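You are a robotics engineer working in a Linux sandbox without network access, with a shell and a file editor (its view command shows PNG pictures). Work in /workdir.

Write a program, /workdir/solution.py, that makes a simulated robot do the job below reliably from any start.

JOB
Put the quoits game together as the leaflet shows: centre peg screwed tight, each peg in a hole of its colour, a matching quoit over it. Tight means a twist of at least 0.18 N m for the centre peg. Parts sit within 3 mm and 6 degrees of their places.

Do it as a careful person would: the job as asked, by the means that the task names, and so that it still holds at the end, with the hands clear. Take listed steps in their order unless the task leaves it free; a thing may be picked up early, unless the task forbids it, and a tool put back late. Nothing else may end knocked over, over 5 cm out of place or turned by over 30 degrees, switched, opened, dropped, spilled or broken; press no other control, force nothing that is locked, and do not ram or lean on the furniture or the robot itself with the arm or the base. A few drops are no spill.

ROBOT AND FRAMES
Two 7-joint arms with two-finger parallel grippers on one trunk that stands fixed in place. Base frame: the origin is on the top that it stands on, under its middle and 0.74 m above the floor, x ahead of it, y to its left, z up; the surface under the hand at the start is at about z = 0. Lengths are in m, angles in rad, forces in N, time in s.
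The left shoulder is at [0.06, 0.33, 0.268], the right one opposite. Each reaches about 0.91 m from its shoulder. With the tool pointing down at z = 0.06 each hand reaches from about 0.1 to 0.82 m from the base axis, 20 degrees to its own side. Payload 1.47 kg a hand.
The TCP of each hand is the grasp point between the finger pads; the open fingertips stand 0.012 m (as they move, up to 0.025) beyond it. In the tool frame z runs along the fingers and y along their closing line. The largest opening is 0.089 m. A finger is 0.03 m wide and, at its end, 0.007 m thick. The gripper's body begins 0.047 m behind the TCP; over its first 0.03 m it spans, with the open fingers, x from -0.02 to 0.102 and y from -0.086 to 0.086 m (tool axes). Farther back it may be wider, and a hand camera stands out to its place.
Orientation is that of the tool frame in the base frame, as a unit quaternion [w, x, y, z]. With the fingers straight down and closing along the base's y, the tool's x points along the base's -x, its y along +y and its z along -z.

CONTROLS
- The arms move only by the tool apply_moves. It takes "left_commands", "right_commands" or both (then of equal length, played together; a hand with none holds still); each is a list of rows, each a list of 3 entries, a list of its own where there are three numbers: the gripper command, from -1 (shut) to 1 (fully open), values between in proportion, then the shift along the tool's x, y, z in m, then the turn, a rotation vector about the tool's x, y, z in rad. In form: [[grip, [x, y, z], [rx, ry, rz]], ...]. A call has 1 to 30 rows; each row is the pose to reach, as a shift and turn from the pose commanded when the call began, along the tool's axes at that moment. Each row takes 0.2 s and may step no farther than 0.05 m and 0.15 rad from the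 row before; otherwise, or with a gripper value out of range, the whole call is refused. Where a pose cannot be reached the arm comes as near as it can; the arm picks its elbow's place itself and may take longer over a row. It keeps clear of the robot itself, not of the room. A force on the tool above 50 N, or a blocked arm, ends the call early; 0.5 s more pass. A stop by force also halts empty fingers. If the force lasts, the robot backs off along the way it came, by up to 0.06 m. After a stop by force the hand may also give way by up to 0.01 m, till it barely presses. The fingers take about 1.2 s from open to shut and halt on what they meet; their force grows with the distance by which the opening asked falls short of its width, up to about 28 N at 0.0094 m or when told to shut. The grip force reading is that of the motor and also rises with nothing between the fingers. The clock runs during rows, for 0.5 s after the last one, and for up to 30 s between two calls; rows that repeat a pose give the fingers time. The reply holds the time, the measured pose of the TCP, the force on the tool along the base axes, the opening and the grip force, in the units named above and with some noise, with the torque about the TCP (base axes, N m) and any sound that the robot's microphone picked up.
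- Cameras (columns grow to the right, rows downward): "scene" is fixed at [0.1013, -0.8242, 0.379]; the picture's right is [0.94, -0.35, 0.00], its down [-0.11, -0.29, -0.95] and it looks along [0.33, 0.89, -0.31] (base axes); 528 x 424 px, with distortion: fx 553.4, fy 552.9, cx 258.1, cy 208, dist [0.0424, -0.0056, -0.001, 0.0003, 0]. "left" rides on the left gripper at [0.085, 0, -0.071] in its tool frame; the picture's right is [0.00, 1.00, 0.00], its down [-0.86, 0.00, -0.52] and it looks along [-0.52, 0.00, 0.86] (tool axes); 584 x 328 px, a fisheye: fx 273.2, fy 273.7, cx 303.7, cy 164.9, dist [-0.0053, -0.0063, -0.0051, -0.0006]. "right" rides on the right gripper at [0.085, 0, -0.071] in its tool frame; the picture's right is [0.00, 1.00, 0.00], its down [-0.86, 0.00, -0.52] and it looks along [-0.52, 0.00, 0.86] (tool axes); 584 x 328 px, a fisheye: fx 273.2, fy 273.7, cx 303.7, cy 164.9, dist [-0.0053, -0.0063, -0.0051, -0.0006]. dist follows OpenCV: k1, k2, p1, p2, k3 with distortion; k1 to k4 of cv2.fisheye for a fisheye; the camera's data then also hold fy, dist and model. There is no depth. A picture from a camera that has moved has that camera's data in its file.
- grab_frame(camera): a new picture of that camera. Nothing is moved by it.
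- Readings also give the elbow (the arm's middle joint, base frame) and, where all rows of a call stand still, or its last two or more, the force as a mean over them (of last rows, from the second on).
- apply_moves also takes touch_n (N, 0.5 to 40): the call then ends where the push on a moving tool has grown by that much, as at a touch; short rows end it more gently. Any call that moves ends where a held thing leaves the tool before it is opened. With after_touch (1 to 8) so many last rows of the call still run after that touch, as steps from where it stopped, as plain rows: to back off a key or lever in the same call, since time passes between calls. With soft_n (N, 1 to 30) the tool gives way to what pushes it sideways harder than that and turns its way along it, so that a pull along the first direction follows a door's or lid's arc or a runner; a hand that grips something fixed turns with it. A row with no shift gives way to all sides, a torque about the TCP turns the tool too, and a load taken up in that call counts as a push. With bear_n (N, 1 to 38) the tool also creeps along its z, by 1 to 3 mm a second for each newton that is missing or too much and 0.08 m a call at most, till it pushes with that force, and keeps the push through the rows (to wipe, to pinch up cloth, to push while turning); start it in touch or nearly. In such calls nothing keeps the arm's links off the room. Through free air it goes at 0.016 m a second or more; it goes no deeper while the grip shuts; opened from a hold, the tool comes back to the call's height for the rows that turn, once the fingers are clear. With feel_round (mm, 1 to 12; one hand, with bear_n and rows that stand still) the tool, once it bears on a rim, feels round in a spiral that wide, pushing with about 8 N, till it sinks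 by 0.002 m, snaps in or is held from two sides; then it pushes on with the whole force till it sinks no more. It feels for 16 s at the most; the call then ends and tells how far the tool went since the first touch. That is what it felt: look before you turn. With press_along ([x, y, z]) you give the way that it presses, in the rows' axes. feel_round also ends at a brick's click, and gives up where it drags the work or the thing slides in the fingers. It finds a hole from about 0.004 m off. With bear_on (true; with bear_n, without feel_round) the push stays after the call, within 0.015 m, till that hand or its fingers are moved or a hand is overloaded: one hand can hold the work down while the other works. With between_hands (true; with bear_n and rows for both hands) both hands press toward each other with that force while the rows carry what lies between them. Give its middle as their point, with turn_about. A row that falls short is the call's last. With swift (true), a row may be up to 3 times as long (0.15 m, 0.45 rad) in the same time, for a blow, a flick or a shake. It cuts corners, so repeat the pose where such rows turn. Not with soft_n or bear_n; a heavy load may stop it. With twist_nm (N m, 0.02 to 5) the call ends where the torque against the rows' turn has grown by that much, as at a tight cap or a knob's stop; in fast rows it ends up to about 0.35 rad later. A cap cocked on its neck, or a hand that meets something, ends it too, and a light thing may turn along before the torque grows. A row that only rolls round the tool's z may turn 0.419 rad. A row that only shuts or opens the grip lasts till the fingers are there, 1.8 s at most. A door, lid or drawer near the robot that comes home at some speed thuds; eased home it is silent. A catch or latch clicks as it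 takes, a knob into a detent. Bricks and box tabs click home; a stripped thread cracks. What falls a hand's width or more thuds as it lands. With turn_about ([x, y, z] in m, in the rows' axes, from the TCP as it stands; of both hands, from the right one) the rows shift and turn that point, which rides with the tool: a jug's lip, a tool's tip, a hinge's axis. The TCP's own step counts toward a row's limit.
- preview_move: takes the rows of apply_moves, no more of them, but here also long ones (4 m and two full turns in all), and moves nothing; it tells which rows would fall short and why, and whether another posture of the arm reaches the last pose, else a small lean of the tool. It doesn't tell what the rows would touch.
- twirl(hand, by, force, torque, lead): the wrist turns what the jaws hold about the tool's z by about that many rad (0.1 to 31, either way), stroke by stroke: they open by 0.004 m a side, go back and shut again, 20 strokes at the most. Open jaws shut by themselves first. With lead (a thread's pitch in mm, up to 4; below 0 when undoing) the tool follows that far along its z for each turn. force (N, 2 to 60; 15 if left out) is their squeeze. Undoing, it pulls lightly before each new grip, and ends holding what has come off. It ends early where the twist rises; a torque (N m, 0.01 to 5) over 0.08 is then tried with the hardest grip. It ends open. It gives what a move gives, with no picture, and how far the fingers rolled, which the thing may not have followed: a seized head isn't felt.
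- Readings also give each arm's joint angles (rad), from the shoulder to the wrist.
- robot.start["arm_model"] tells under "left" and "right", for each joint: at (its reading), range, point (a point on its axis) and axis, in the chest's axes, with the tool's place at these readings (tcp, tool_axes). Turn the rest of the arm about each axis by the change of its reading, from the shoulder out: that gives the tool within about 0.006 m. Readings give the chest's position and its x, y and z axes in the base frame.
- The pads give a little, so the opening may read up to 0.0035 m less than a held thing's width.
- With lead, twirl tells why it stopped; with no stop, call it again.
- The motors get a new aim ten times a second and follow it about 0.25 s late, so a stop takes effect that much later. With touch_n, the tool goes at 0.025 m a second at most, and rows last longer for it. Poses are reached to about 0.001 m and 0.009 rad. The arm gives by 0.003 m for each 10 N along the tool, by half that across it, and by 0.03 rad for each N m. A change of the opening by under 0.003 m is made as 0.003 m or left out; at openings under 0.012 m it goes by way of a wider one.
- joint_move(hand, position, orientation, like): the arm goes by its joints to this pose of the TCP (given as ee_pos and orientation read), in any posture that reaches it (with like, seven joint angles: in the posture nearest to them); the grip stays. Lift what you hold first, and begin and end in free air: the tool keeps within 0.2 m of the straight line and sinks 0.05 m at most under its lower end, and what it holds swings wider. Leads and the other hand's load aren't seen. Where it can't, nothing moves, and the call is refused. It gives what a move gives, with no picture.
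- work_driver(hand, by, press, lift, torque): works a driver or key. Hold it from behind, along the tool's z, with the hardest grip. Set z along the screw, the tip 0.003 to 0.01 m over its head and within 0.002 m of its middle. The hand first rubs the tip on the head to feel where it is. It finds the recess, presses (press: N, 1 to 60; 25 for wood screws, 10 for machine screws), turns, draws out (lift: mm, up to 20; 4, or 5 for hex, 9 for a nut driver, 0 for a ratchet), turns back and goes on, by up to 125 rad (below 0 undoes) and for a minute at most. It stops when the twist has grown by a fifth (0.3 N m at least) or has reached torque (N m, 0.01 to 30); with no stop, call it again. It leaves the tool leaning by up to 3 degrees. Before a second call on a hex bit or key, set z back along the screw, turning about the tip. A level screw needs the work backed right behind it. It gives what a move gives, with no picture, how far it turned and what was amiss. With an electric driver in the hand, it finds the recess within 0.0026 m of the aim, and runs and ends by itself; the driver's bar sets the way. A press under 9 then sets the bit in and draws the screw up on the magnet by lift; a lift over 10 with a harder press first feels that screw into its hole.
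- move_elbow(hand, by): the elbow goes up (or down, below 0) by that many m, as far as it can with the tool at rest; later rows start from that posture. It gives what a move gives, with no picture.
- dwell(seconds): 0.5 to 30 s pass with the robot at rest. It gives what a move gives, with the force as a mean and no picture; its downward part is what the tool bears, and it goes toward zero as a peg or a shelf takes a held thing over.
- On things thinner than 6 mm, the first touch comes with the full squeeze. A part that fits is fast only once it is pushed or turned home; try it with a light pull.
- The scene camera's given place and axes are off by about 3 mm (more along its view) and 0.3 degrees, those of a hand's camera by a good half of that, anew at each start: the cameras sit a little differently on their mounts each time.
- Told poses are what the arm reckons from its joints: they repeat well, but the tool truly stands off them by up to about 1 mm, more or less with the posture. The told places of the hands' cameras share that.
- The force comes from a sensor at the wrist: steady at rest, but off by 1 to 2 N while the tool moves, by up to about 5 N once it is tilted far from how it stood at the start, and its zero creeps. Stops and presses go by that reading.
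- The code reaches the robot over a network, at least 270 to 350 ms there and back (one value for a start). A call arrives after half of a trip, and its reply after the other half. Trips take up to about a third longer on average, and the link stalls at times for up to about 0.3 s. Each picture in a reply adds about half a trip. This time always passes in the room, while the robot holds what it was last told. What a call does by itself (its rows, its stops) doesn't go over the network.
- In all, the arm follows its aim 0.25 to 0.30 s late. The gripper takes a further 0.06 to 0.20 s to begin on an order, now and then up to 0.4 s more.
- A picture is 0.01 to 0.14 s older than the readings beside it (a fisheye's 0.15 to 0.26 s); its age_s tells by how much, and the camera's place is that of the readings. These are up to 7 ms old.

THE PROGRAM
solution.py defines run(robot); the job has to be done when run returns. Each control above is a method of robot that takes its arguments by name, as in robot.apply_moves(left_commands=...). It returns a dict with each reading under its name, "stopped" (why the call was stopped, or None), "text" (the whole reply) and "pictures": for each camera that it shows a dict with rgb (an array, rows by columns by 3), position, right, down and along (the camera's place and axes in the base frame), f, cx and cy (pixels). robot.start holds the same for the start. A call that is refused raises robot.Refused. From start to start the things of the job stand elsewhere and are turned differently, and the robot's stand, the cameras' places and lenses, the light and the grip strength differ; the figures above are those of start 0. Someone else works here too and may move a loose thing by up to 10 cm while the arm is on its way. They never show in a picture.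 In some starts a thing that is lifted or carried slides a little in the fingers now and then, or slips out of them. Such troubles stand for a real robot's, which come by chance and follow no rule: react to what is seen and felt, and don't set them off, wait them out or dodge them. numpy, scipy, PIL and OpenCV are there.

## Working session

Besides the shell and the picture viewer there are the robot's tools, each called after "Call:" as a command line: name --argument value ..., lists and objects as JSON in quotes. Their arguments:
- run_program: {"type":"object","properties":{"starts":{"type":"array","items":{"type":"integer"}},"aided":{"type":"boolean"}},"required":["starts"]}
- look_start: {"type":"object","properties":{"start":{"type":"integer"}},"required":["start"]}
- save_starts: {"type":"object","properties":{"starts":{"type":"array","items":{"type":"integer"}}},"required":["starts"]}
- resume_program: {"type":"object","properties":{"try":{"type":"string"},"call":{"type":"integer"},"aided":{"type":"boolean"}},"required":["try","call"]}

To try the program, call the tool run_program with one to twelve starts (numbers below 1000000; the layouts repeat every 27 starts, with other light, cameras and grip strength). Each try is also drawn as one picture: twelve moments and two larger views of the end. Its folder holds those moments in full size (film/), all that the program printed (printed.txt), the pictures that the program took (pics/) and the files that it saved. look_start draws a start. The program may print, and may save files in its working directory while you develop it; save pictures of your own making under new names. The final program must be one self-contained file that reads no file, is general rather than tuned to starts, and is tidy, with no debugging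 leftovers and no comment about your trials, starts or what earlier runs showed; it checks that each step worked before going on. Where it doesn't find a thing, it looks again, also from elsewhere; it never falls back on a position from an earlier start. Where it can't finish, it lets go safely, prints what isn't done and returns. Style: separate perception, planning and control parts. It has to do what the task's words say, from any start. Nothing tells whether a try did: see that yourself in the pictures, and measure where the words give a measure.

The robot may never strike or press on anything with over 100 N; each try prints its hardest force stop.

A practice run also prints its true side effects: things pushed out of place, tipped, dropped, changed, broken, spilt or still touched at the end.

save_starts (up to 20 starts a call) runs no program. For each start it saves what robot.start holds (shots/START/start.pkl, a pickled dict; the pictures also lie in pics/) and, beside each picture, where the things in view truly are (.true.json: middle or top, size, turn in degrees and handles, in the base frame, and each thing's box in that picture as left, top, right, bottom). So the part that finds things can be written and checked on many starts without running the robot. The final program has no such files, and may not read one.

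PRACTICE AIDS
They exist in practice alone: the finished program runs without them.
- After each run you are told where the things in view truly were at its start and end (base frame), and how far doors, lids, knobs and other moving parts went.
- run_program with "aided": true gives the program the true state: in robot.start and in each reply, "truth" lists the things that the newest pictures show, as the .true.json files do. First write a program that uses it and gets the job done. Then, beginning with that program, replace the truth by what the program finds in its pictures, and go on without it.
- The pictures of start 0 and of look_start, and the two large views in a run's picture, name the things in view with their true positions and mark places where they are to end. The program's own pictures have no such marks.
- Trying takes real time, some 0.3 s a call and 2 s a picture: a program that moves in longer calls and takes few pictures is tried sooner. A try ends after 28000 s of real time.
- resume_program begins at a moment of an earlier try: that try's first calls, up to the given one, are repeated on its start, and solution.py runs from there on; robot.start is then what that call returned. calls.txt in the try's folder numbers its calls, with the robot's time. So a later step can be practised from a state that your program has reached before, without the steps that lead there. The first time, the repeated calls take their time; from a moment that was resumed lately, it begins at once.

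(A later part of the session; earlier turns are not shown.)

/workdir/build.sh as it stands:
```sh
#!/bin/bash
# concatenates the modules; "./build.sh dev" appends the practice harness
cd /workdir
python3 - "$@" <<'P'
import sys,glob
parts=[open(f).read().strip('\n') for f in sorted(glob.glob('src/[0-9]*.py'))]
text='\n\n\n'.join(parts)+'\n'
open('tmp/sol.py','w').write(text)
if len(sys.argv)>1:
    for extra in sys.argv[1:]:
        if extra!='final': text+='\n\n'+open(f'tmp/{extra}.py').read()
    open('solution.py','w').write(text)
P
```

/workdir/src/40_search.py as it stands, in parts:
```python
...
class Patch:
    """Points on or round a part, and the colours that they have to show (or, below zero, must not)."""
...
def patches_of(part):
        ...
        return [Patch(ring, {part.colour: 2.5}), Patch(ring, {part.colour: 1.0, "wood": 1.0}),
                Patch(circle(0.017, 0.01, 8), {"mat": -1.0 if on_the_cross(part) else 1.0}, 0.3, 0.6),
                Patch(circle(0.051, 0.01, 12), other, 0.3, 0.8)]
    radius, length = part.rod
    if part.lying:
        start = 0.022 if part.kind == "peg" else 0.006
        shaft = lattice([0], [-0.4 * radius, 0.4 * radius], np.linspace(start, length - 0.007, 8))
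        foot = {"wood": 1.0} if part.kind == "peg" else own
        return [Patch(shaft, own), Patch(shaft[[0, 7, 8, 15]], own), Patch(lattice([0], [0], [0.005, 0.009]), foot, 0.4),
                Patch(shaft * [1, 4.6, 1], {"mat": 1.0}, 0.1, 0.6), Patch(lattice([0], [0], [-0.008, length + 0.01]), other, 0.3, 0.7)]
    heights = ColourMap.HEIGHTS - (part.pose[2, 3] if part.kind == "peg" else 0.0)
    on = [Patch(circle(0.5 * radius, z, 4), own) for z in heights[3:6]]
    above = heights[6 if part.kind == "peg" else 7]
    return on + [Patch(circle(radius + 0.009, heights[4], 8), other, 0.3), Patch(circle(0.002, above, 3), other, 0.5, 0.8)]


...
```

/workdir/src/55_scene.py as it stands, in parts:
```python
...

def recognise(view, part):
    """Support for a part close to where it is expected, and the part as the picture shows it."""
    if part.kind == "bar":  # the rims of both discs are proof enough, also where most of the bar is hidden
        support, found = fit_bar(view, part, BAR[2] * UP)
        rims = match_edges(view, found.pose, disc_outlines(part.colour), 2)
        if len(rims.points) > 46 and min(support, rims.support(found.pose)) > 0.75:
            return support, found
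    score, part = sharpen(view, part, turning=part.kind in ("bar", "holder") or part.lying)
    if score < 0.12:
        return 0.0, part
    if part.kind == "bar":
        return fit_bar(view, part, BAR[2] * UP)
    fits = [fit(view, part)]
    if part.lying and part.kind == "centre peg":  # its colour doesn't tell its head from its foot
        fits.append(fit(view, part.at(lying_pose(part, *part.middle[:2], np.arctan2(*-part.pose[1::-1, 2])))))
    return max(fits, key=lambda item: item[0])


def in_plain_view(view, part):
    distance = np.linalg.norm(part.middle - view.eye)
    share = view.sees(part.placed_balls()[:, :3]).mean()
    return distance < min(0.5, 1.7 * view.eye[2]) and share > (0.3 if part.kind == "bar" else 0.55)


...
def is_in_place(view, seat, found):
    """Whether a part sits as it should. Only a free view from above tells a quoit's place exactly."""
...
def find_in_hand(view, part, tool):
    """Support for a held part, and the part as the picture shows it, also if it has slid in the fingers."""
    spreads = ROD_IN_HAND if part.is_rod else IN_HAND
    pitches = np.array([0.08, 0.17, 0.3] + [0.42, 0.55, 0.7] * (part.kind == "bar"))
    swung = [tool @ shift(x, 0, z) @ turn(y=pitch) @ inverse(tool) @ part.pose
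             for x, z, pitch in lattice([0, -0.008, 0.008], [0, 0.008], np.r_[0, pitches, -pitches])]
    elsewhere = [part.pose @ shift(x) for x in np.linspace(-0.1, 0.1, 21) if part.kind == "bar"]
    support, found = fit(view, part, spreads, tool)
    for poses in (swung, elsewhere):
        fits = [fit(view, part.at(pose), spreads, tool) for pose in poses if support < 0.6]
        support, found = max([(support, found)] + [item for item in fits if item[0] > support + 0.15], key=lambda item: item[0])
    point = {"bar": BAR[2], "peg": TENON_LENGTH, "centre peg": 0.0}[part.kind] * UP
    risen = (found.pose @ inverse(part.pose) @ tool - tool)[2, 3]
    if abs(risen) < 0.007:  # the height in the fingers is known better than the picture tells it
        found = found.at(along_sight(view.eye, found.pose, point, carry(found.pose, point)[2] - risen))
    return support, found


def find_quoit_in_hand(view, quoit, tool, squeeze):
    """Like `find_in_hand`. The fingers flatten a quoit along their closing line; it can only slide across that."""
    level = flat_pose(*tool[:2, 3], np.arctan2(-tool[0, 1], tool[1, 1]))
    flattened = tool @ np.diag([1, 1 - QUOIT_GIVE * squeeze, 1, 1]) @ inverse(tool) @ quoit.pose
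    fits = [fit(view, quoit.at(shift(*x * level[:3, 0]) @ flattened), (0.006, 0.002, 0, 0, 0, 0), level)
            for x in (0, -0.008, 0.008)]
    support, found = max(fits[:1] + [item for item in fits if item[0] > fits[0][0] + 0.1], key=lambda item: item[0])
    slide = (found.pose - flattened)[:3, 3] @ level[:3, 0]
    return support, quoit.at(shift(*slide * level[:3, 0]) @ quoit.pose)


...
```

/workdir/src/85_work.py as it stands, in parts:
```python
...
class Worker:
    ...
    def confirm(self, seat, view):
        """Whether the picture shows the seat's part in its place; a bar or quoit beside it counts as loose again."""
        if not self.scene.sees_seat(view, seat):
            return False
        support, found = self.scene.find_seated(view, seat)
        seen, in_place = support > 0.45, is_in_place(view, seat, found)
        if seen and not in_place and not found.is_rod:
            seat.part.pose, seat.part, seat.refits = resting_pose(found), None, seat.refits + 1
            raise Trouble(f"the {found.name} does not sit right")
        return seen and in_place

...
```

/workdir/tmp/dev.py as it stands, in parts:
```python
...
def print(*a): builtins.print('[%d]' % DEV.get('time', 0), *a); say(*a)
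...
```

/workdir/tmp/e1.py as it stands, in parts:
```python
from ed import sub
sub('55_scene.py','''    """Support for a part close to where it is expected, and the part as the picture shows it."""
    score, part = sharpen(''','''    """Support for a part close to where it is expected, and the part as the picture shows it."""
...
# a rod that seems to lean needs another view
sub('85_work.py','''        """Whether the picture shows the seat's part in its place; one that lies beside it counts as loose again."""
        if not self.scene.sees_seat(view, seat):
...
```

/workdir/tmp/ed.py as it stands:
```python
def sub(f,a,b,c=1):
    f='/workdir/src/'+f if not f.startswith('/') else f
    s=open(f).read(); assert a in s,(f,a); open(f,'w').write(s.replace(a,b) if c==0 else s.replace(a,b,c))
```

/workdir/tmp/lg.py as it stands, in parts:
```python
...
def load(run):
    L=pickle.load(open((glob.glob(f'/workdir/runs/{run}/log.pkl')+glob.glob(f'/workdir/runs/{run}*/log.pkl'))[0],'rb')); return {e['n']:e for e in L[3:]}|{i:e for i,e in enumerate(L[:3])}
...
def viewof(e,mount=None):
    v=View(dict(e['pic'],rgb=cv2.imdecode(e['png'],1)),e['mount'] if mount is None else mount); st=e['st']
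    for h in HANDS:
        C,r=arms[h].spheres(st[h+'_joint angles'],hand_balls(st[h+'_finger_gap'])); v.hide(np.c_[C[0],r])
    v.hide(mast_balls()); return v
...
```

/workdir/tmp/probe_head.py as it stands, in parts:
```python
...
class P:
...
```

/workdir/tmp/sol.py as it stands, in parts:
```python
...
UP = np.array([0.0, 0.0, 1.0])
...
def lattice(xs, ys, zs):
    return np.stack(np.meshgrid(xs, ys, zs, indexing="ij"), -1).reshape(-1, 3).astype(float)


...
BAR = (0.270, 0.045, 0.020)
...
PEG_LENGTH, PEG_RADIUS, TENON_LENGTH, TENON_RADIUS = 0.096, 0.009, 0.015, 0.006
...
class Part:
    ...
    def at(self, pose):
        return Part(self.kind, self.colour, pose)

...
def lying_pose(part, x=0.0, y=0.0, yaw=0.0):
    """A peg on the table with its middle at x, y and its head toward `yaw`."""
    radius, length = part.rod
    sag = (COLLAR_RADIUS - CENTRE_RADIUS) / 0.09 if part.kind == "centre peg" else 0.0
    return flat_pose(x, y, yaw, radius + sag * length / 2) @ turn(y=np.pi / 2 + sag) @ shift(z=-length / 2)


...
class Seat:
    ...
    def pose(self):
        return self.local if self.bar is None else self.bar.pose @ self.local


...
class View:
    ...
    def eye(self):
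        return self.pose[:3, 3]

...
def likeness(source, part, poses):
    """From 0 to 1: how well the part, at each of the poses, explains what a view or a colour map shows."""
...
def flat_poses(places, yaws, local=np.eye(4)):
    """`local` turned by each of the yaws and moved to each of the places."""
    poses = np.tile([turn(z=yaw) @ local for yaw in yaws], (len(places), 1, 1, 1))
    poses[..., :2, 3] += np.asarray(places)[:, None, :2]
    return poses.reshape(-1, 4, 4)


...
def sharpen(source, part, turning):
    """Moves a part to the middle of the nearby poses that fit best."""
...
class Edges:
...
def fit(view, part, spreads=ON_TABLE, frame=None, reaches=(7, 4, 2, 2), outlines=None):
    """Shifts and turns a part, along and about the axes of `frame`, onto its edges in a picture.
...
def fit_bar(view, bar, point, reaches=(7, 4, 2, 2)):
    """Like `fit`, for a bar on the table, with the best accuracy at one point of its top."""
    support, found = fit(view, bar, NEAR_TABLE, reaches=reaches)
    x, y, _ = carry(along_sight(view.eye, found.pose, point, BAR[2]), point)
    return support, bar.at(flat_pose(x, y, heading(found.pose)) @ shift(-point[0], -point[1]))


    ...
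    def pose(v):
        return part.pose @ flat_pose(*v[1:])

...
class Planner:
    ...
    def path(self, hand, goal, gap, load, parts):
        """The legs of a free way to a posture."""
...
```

```bash
cd /workdir/tmp; python3 - <<'E'
from ed import sub
sub('55_scene.py','''    score, part = sharpen(view, part, turning=part.kind in ("bar", "holder") or part.lying)
    if score < 0.12:
        return 0.0, part
    if part.kind == "bar":
        return fit_bar(view, part, BAR[2] * UP)
    fits = [fit(view, part)]
    if part.lying and part.kind == "centre peg":  # its colour doesn't tell its head from its foot
        fits.append(fit(view, part.at(lying_pose(part, *part.middle[:2], np.arctan2(*-part.pose[1::-1, 2])))))
    return max(fits, key=lambda item: item[0])
''','''    ways = both_ways(part) if part.lying and part.kind == "peg" else [part]
    score, part = best_of(sharpen(view, way, turning=part.kind in ("bar", "holder") or part.lying) for way in ways)
    if score < 0.12:
        return 0.0, part
    if part.kind == "bar":
        return fit_bar(view, part, BAR[2] * UP)
    ways = both_ways(part) if part.lying and part.kind == "centre peg" else [part]  # only its shape tells head from foot
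    return best_of(fit(view, way) for way in ways)
''')
sub('55_scene.py','''def recognise(view, part):''','''def best_of(scored):
    return max(scored, key=lambda item: item[0])


def both_ways(peg):
    """A lying peg as it is, and turned end for end with its coloured length in the same place."""
    middle = peg.middle + (peg.kind == "peg") * TENON_LENGTH * peg.pose[:3, 2]
    return [peg, peg.at(lying_pose(peg, *middle[:2], np.arctan2(*-peg.pose[1::-1, 2])))]


def recognise(view, part):''')
sub('55_scene.py','support, found = max([(support, found)] + [item for item in fits if item[0] > support + 0.15], key=lambda item: item[0])','support, found = best_of([(support, found)] + [item for item in fits if item[0] > support + 0.15])')
sub('55_scene.py','support, found = max(fits[:1] + [item for item in fits if item[0] > fits[0][0] + 0.1], key=lambda item: item[0])','support, found = best_of(fits[:1] + [item for item in fits if item[0] > fits[0][0] + 0.1])')
sub('85_work.py','seen, in_place = support > 0.45, is_in_place(view, seat, found)','seen, in_place = support > (0.6 if found.is_rod else 0.45), is_in_place(view, seat, found)')
E
cd ..; ./build.sh; cd tmp; cat > l1.py <<'E'
from c6 import *
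import os,collections
for run in sorted(glob.glob('/workdir/runs/0[12]*_start*')):
    name=os.path.basename(run)
    if int(name[:3])<16 or not os.path.exists(run+'/log.pkl'): continue
    try: L=pickle.load(open(run+'/log.pkl','rb'))
    except Exception: continue
    out=[]
    for e in L:
        T=[t for t in e['truth'] if t['name'] in('red peg','blue peg') and t['tilt']>80 and t['tilt']<100 and t['centre'][2]<.012]
        if not T: continue
        v=viewof(e)
        for t in T:
            p=Part('peg',t['name'].split()[0],np.eye(4)); p=p.at(lying_pose(p,*t['centre'][:2],np.radians(t['yaw'])))
            if not in_plain_view(v,p): continue
            r=[recognise(v,w) for w in both_ways(p)]
            d=[1000*np.linalg.norm((f.middle-t['centre'])[:2]) for s,f in r]
            out.append('%d:'%e['n']+'/'.join('%.1f,%.0f'%(s,x) for (s,f),x in zip(r,d)))
    if out: print(name,' '.join(out[:14]))
E
python3 l1.py
```

```text
016_start37 65:0.0,0/0.0,15 75:0.0,0/0.0,15 83:0.0,0/0.0,15 84:0.0,0/0.0,15 90:0.0,0/0.0,15 98:0.0,0/0.0,15 100:0.0,0/0.0,15 109:0.0,0/0.0,15 110:0.0,0/0.0,15
019_start55 126:0.0,0/0.0,15 126:0.0,0/0.0,15 127:0.0,0/0.0,15 127:0.0,0/0.0,15 127:0.0,0/0.0,15 128:0.0,0/0.0,15 128:0.0,0/0.0,15 128:0.0,0/0.0,15 129:0.0,0/0.0,15 129:0.0,0/0.0,15 129:0.0,0/0.0,15 130:0.0,0/0.0,15 131:0.0,0/0.0,15 132:0.0,0/0.0,15
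022_start99 60:0.0,0/0.0,15 60:0.0,0/0.0,15 61:0.0,0/0.0,15 62:0.0,0/0.0,0 62:0.0,0/0.0,15 63:0.0,7/0.0,7 63:0.0,0/0.0,15 64:0.0,7/0.0,7 65:0.0,0/0.0,15 65:0.0,0/0.0,15 72:0.0,0/0.0,15 73:0.0,7/0.0,7 77:0.0,7/0.0,7 78:0.0,0/0.0,15
026_start102 56:0.0,12/0.0,12 57:0.0,0/0.0,15 68:0.0,0/0.0,15 69:0.0,0/0.0,15 70:0.0,0/0.0,15 71:0.0,0/0.0,15 73:0.0,0/0.0,15 74:0.0,0/0.0,15 75:0.0,0/0.0,15 76:0.0,0/0.0,15 77:0.0,0/0.0,15 78:0.0,0/0.0,15 79:0.0,0/0.0,15 80:0.0,0/0.0,15
029_start117 45:0.0,0/0.0,15 48:0.0,0/0.0,15 49:0.0,10/0.0,10 50:0.0,9/0.0,9 51:0.0,24/0.0,24 52:0.0,23/0.0,23 53:0.0,10/0.0,10 54:0.0,9/0.0,9 55:0.0,23/0.0,23 56:0.0,9/0.0,9 57:0.0,11/0.0,11
```

```bash
cd /workdir/tmp; python3 - <<'E'
s=open('l1.py').read()
s=s.replace("p=p.at(lying_pose(p,*t['centre'][:2],np.radians(t['yaw'])))","P=flat_poses([t['centre'][:2]],np.arange(48)*np.pi/24,lying_pose(p)); p=p.at(P[np.argmax(likeness(v,p,P))])")
open('l1.py','w').write(s)
E
python3 l1.py
```

```text
016_start37 65:1.0,2/1.0,2 75:0.7,1/0.7,1 83:1.0,2/1.0,2 84:0.8,10/0.8,10 90:1.0,1/1.0,1 98:1.0,1/1.0,1 100:0.9,1/0.9,1 109:0.9,1/0.9,1 110:1.0,1/1.0,1
019_start55 126:1.0,1/0.7,11 126:1.0,0/1.0,0 127:0.9,1/0.9,1 127:1.0,1/1.0,1 127:1.0,1/1.0,1 128:0.9,2/0.9,2 128:1.0,1/1.0,1 128:1.0,1/1.0,1 129:1.0,1/1.0,1 129:1.0,0/1.0,0 129:0.0,0/0.0,15 130:0.9,1/0.9,1 131:0.9,1/0.9,1 132:0.9,1/0.6,12
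022_start99 60:0.9,0/0.9,0 60:0.7,9/0.7,9 61:0.5,3/0.5,3 62:0.0,7/0.0,7 62:0.7,5/0.7,5 63:0.9,1/0.9,1 63:0.6,2/0.6,2 64:0.9,1/0.9,1 65:1.0,1/1.0,1 65:0.6,5/0.6,5 72:0.6,2/0.6,2 73:0.9,2/0.9,2 77:0.9,2/0.9,2 78:0.9,1/0.9,1
026_start102 56:0.5,14/0.5,14 57:0.9,1/0.9,1 66:0.2,9/0.2,9 68:0.7,2/0.7,2 69:0.6,2/0.6,2 70:0.4,2/0.4,2 71:0.8,1/0.8,1 73:1.0,1/1.0,1 74:0.8,1/0.8,1 75:0.9,2/0.9,2 76:0.7,3/0.7,3 77:0.7,11/0.7,11 78:0.9,1/0.9,1 79:0.8,1/0.8,1
029_start117 45:0.7,10/0.7,10 48:1.0,2/1.0,2 49:0.9,2/0.9,2 50:1.0,2/1.0,2 51:0.9,1/0.9,1 52:0.9,1/0.9,1 53:1.0,1/1.0,1 54:0.9,1/0.9,1 55:1.0,1/1.0,1 56:1.0,2/1.0,2 57:1.0,2/1.0,2
```

```bash
cd /workdir/tmp; python3 - <<'E'
from ed import sub
sub('55_scene.py','''    ways = both_ways(part) if part.lying and part.kind == "peg" else [part]
    score, part = best_of(sharpen(view, way, turning=part.kind in ("bar", "holder") or part.lying) for way in ways)
    if score < 0.12:
        return 0.0, part
    if part.kind == "bar":
        return fit_bar(view, part, BAR[2] * UP)
    ways = both_ways(part) if part.lying and part.kind == "centre peg" else [part]  # only its shape tells head from foot
    return best_of(fit(view, way) for way in ways)
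''','''    fits = [(0.0, 0.0, part)]
    for way in both_ways(part) if part.lying else [part]:
        score, found = sharpen(view, way, turning=part.kind in ("bar", "holder") or part.lying)
        if score >= 0.12:
            support, found = fit_bar(view, found, BAR[2] * UP) if part.kind == "bar" else fit(view, found)
            fits.append((support * score ** 0.3, support, found))
    return best_of(fits)[1:]
''')
sub('40_search.py','''        return [Patch(shaft, own), Patch(shaft[[0, 7, 8, 15]], own), Patch(lattice([0], [0], [0.005, 0.009]), foot, 0.4),''','''        return [Patch(shaft, own), Patch(shaft[[0, 7, 8, 15]], own), Patch(lattice([0], [0], [0.005, 0.009]), foot, 0.4, 0.65),''')
E
cd ..; ./build.sh; cd tmp; python3 l1.py; cat > l2.py <<'E'
from c6 import *
import os,collections
tot=collections.Counter()
for run in sorted(glob.glob('/workdir/runs/0[12]*_start*')):
    name=os.path.basename(run)
    if int(name[:3])<22 or not os.path.exists(run+'/log.pkl'): continue
    try: L=pickle.load(open(run+'/log.pkl','rb'))
    except Exception: continue
    # the last picture before the centre peg is held: the direction that was used worked
    idx=[i for i,e in enumerate(L) if any(p[0]=='centre peg' and p[3] for p in e['parts'])]
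    if not idx: continue
    e=L[idx[0]-1]; after=L[idx[0]]
    p=[Part(*q[:3]) for q in e['parts'] if q[0]=='centre peg']
    if not p or not p[0].lying: continue
    p=p[0]; v=viewof(e); r=[recognise(v,w) for w in both_ways(p)]
    s0,q=sharpen(v,p,True); old=[fit(v,w) for w in both_ways(q)]; o=best_of(old)[1]
    agree=[f.pose[:3,2]@o.pose[:3,2]>0 for s,f in r]
    tot[all(agree)]+=1
    if not all(agree) or abs(old[0][0]-old[1][0])<.1: print(name,e['n'],agree,[round(s,2) for s,f in r],[round(s,2) for s,f in old])
print(tot)
E
python3 l2.py
```

```text
016_start37 65:1.0,2/1.0,2 75:0.7,1/0.7,1 83:1.0,2/1.0,2 84:1.0,1/1.0,1 90:1.0,1/1.0,1 98:1.0,1/1.0,1 100:0.9,1/0.9,1 109:0.9,1/0.9,1 110:1.0,1/1.0,1
019_start55 126:1.0,1/1.0,1 126:1.0,0/1.0,0 127:0.9,1/0.9,1 127:1.0,1/1.0,1 127:1.0,1/1.0,1 128:0.9,2/0.9,2 128:1.0,1/1.0,1 128:1.0,1/1.0,1 129:1.0,1/1.0,1 129:1.0,0/1.0,0 129:0.0,0/0.0,15 130:0.9,1/0.9,1 131:0.9,1/0.9,1 132:0.9,1/0.9,1
022_start99 60:0.9,0/0.9,0 60:0.9,20/0.9,20 61:0.6,10/0.6,10 62:0.0,0/0.0,15 62:0.7,5/0.7,5 63:0.9,1/0.9,1 63:0.6,2/0.6,2 64:0.9,1/0.9,1 65:1.0,1/1.0,1 65:0.6,5/0.6,5 72:0.6,2/0.6,2 73:0.9,2/0.9,2 77:0.9,2/0.9,2 78:0.9,1/0.9,1
026_start102 56:0.6,10/0.6,10 57:0.9,1/0.9,1 66:0.5,26/0.5,26 68:0.7,2/0.7,2 69:0.6,2/0.6,2 70:0.6,9/0.6,9 71:0.8,1/0.8,1 73:1.0,1/1.0,1 74:0.8,1/0.8,1 75:0.9,2/0.9,2 76:0.7,3/0.7,3 77:0.9,1/0.9,1 78:0.9,1/0.9,1 79:0.8,1/0.8,1
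029_start117 45:1.0,1/1.0,1 48:1.0,2/1.0,2 49:0.9,2/0.9,2 50:1.0,2/1.0,2 51:0.9,1/0.9,1 52:0.9,1/0.9,1 53:1.0,1/1.0,1 54:0.9,1/0.9,1 55:1.0,1/1.0,1 56:1.0,2/1.0,2 57:1.0,2/1.0,2
Counter({True: 35})
```

```bash
cd /workdir; ls shots | tr '\n' ' '; (python3 tmp/kin.py $(seq 0 13) > tmp/k1.txt 2>&1 &) ; timeout 570 python3 tmp/kin.py $(seq 14 26) > tmp/k2.txt 2>&1; sleep 5; cat tmp/k1.txt tmp/k2.txt | cut -c1-230 | sed 's/parks \[[0-9, ]*\]//'
```

```text
0 1 10 11 12 13 14 15 16 17 18 19 2 20 21 22 23 24 25 26 3 4 5 6 7 8 9 0 cpu 61 legs 82 travel 74  site [ 0.52 -0.4 ] lb:r0* ub:r0 cp:r35* cp:r0 bp:r0 rp:r0 rp:r18 bp:r18 bq:r50 rq:r50 rq:r50 bq:r50 ok
1 cpu 51 legs 53 travel 47  site [0.5  0.57] lb:l0* ub:l22 cp:l45* cp:l0 bp:l0 rp:l0 rp:l0 bp:l0 bq:l50 rq:l50 rq:l50 bq:l50 ok
2 cpu 36 legs 78 travel 74  site [0.27 0.02] lb:r0* ub:l0 cp:r45* cp:l0 bp:l0 rp:l0 bp:l0 rp:l0 bq:r50 rq:r50 rq:r50 bq:l50 ok
3 cpu 76 legs 77 travel 75  site [0.22 0.05] ub:l0* lb:l0* ub:r0 cp:r45* cp:l0 rp:l0 bp:l0 rp:r0 bp:r0 rq:r50 bq:r50 rq:r50 bq:r50 ok
4 cpu 83 legs 83 travel 78  site [ 0.35 -0.07] lb:l0* ub:r0 cp:l35* cp:l45* cp:l0 rp:l0 bp:l0 bp:r0 rp:l0 bq:r50 rq:r50 bq:l50 rq:l50 ok
5 cpu 42 legs 64 travel 63  site [0.52 0.6 ] lb:l0* ub:l0 cp:l45* cp:l0 bp:l0 rp:l0 rp:l0 bp:l0 rq:l50 bq:l50 bq:l50 rq:l50 ok
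6 cpu 48 legs 63 travel 61  site [ 0.42 -0.03] lb:r0* ub:l22 cp:l45* cp:l0 bp:l0 rp:l0 bp:l0 rp:l0 rq:l50 bq:l50 bq:r50 rq:r50 ok
7 cpu 50 legs 59 travel 58  site [0.42 0.67] lb:l22* ub:l22 cp:l45* cp:l0 bp:l0 rp:l0 rp:l18 bp:l18 rq:l50 bq:l50 rq:l50 bq:l50 ok
8 cpu 37 legs 82 travel 70  site [0.3  0.12] lb:r0* ub:l22 cp:l35* cp:l0 bp:r0 bp:r0 rp:l0 rp:r0 rq:r50 bq:r50 bq:l50 rq:r50 ok
9 cpu 41 legs 61 travel 66  site [ 0.32 -0.02] lb:l0* ub:l22 cp:l45* cp:l0 rp:l0 bp:l0 rp:l0 bp:l0 bq:l50 rq:l50 bq:r50 rq:r50 ok
14 cpu 52 legs 56 travel 56  site [0.12 0.77] lb:l0* ub:l40 cp:l55* cp:l0 bp:l0 rp:l0 rp:l0 bp:l0 bq:l50 bq:l50 rq:l50 rq:l50 ok
15 cpu 54 legs 72 travel 70  site [0.37 0.62] lb:l22* ub:l22 cp:r0* cp:l0 bp:l18 rp:l18 rp:l18 bp:l18 rq:l50 rq:l50 bq:l50 bq:l50 ok
16 cpu 44 legs 70 travel 66  site [0.35 0.15] ub:r22* lb:r22* ub:r22 cp:l45* cp:l0 bp:r0 rp:r18 bp:r18 rp:r18 rq:l50 bq:l50 bq:l50 rq:l50 ok
17 cpu 38 legs 51 travel 48  site [0.5  0.62] lb:l0* ub:l22 cp:l35* cp:l0 rp:l0 bp:l0 rp:l0 bp:l0 rq:l50 bq:l50 rq:l50 bq:l50 ok
18 cpu 34 legs 60 travel 45  site [0.47 0.22] lb:r0* ub:l0 cp:l45* cp:l0 bp:l0 rp:l0 rp:l0 bp:l0 rq:r50 bq:l50 rq:l50 bq:l50 ok
19 cpu 48 legs 64 travel 58  site [0.4  0.08] lb:l0* ub:l0 cp:l45* cp:l0 rp:l0 rp:l0 bp:l0 bp:r0 rq:r50 bq:r50 rq:r50 bq:r50 ok
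20 cpu 34 legs 59 travel 59  site [0.45 0.25] lb:r0* ub:l0 cp:l0* cp:l0 rp:l0 bp:l0 rp:l0 bp:l0 rq:r50 bq:l50 bq:l50 rq:l50 ok
21 cpu 50 legs 77 travel 74  site [0.3  0.02] rq:r50* ub:r0 cp:l45* cp:l0 bp:l0 bp:r0 rp:l0 rp:l0 rq:r50 bq:r50 rq:r50 bq:l50 ok
22 cpu 61 legs 97 travel 74  site [ 0.32 -0.05] rq:l50* lb:l22* ub:l22 cp:r45* cp:r0 bp:l0 rp:l0 rp:l0 bp:l0 rq:l50 bq:l50 bq:r50 rq:r50 ok
23 cpu 62 legs 68 travel 66  site [0.35 0.02] bq:r50* lb:r0* ub:l22 cp:l0* cp:l0 bp:l0 rp:l0 rp:l0 bp:l0 rq:l50 bq:l50 rq:l50 bq:r50 ok
24 cpu 39 legs 60 travel 58  site [ 0.27 -0.  ] lb:r0* ub:l0 cp:l45* cp:l0 rp:l0 bp:l0 rp:l0 bp:l0 bq:r50 rq:r50 rq:r50 bq:l50 ok
```

```bash
cd /workdir; sleep 60; (python3 tmp/kin.py 25 26 > tmp/k3.txt 2>&1); sleep 30; tail -n +11 tmp/k1.txt | cut -c1-230 | sed 's/parks \[[0-9, ]*\]//'; cut -c1-230 tmp/k3.txt| sed 's/parks \[[0-9, ]*\]//'; ./build.sh dev
```

```text
10 cpu 53 legs 77 travel 87  site [ 0.22 -0.03] lb:r0* ub:l22 cp:l45* cp:l0 bp:l0 rp:l0 rp:l0 bp:l0 rq:r50 bq:l50 bq:l50 rq:l50 ok
11 cpu 29 legs 70 travel 54  site [ 0.55 -0.15] lb:r0* ub:l0 cp:r45* cp:r0 bp:r0 bp:r0 rp:l0 rp:r0 rq:l50 bq:l50 rq:r50 bq:r50 ok
12 cpu 42 legs 76 travel 69  site [ 0.27 -0.  ] rq:r50* lb:r0* ub:l22 cp:l45* cp:l0 bp:l0 rp:l0 bp:l0 rp:l0 bq:r50 rq:r50 bq:l50 rq:l50 ok
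13 cpu 59 legs 67 travel 76  site [0.15 0.7 ] lb:l22* ub:l22 cp:l35* cp:l45* cp:l0 bp:l0 rp:l0 rp:l0 bp:l0 bq:l50 rq:l50 bq:l50 rq:l50 ok
{('Space', True): [354, 21.33451216899888], ('CarryingSpace', True): [170, 19.04726262300066], ('Space', False): [1, 4.376258194999998], ('CarryingSpace', False): [2, 3.833715885999993]}
25 cpu 54 legs 73 travel 61  site [ 0.32 -0.03] rq:r50* lb:r0* ub:l0 cp:r45* cp:r0 bp:r0 rp:r0 rp:r18 bp:l0 bq:l50 rq:l50 bq:l50 rq:l50 ok
26 cpu 62 legs 90 travel 77  site [0.3  0.07] lb:r0* ub:l22 cp:r45* cp:r0 bp:l0 rp:l0 rp:l0 bp:l0 bq:l50 rq:l50 bq:r50 rq:l50 ok
{('Space', True): [54, 2.265946766000001], ('CarryingSpace', True): [25, 1.2866574630000116]}
```

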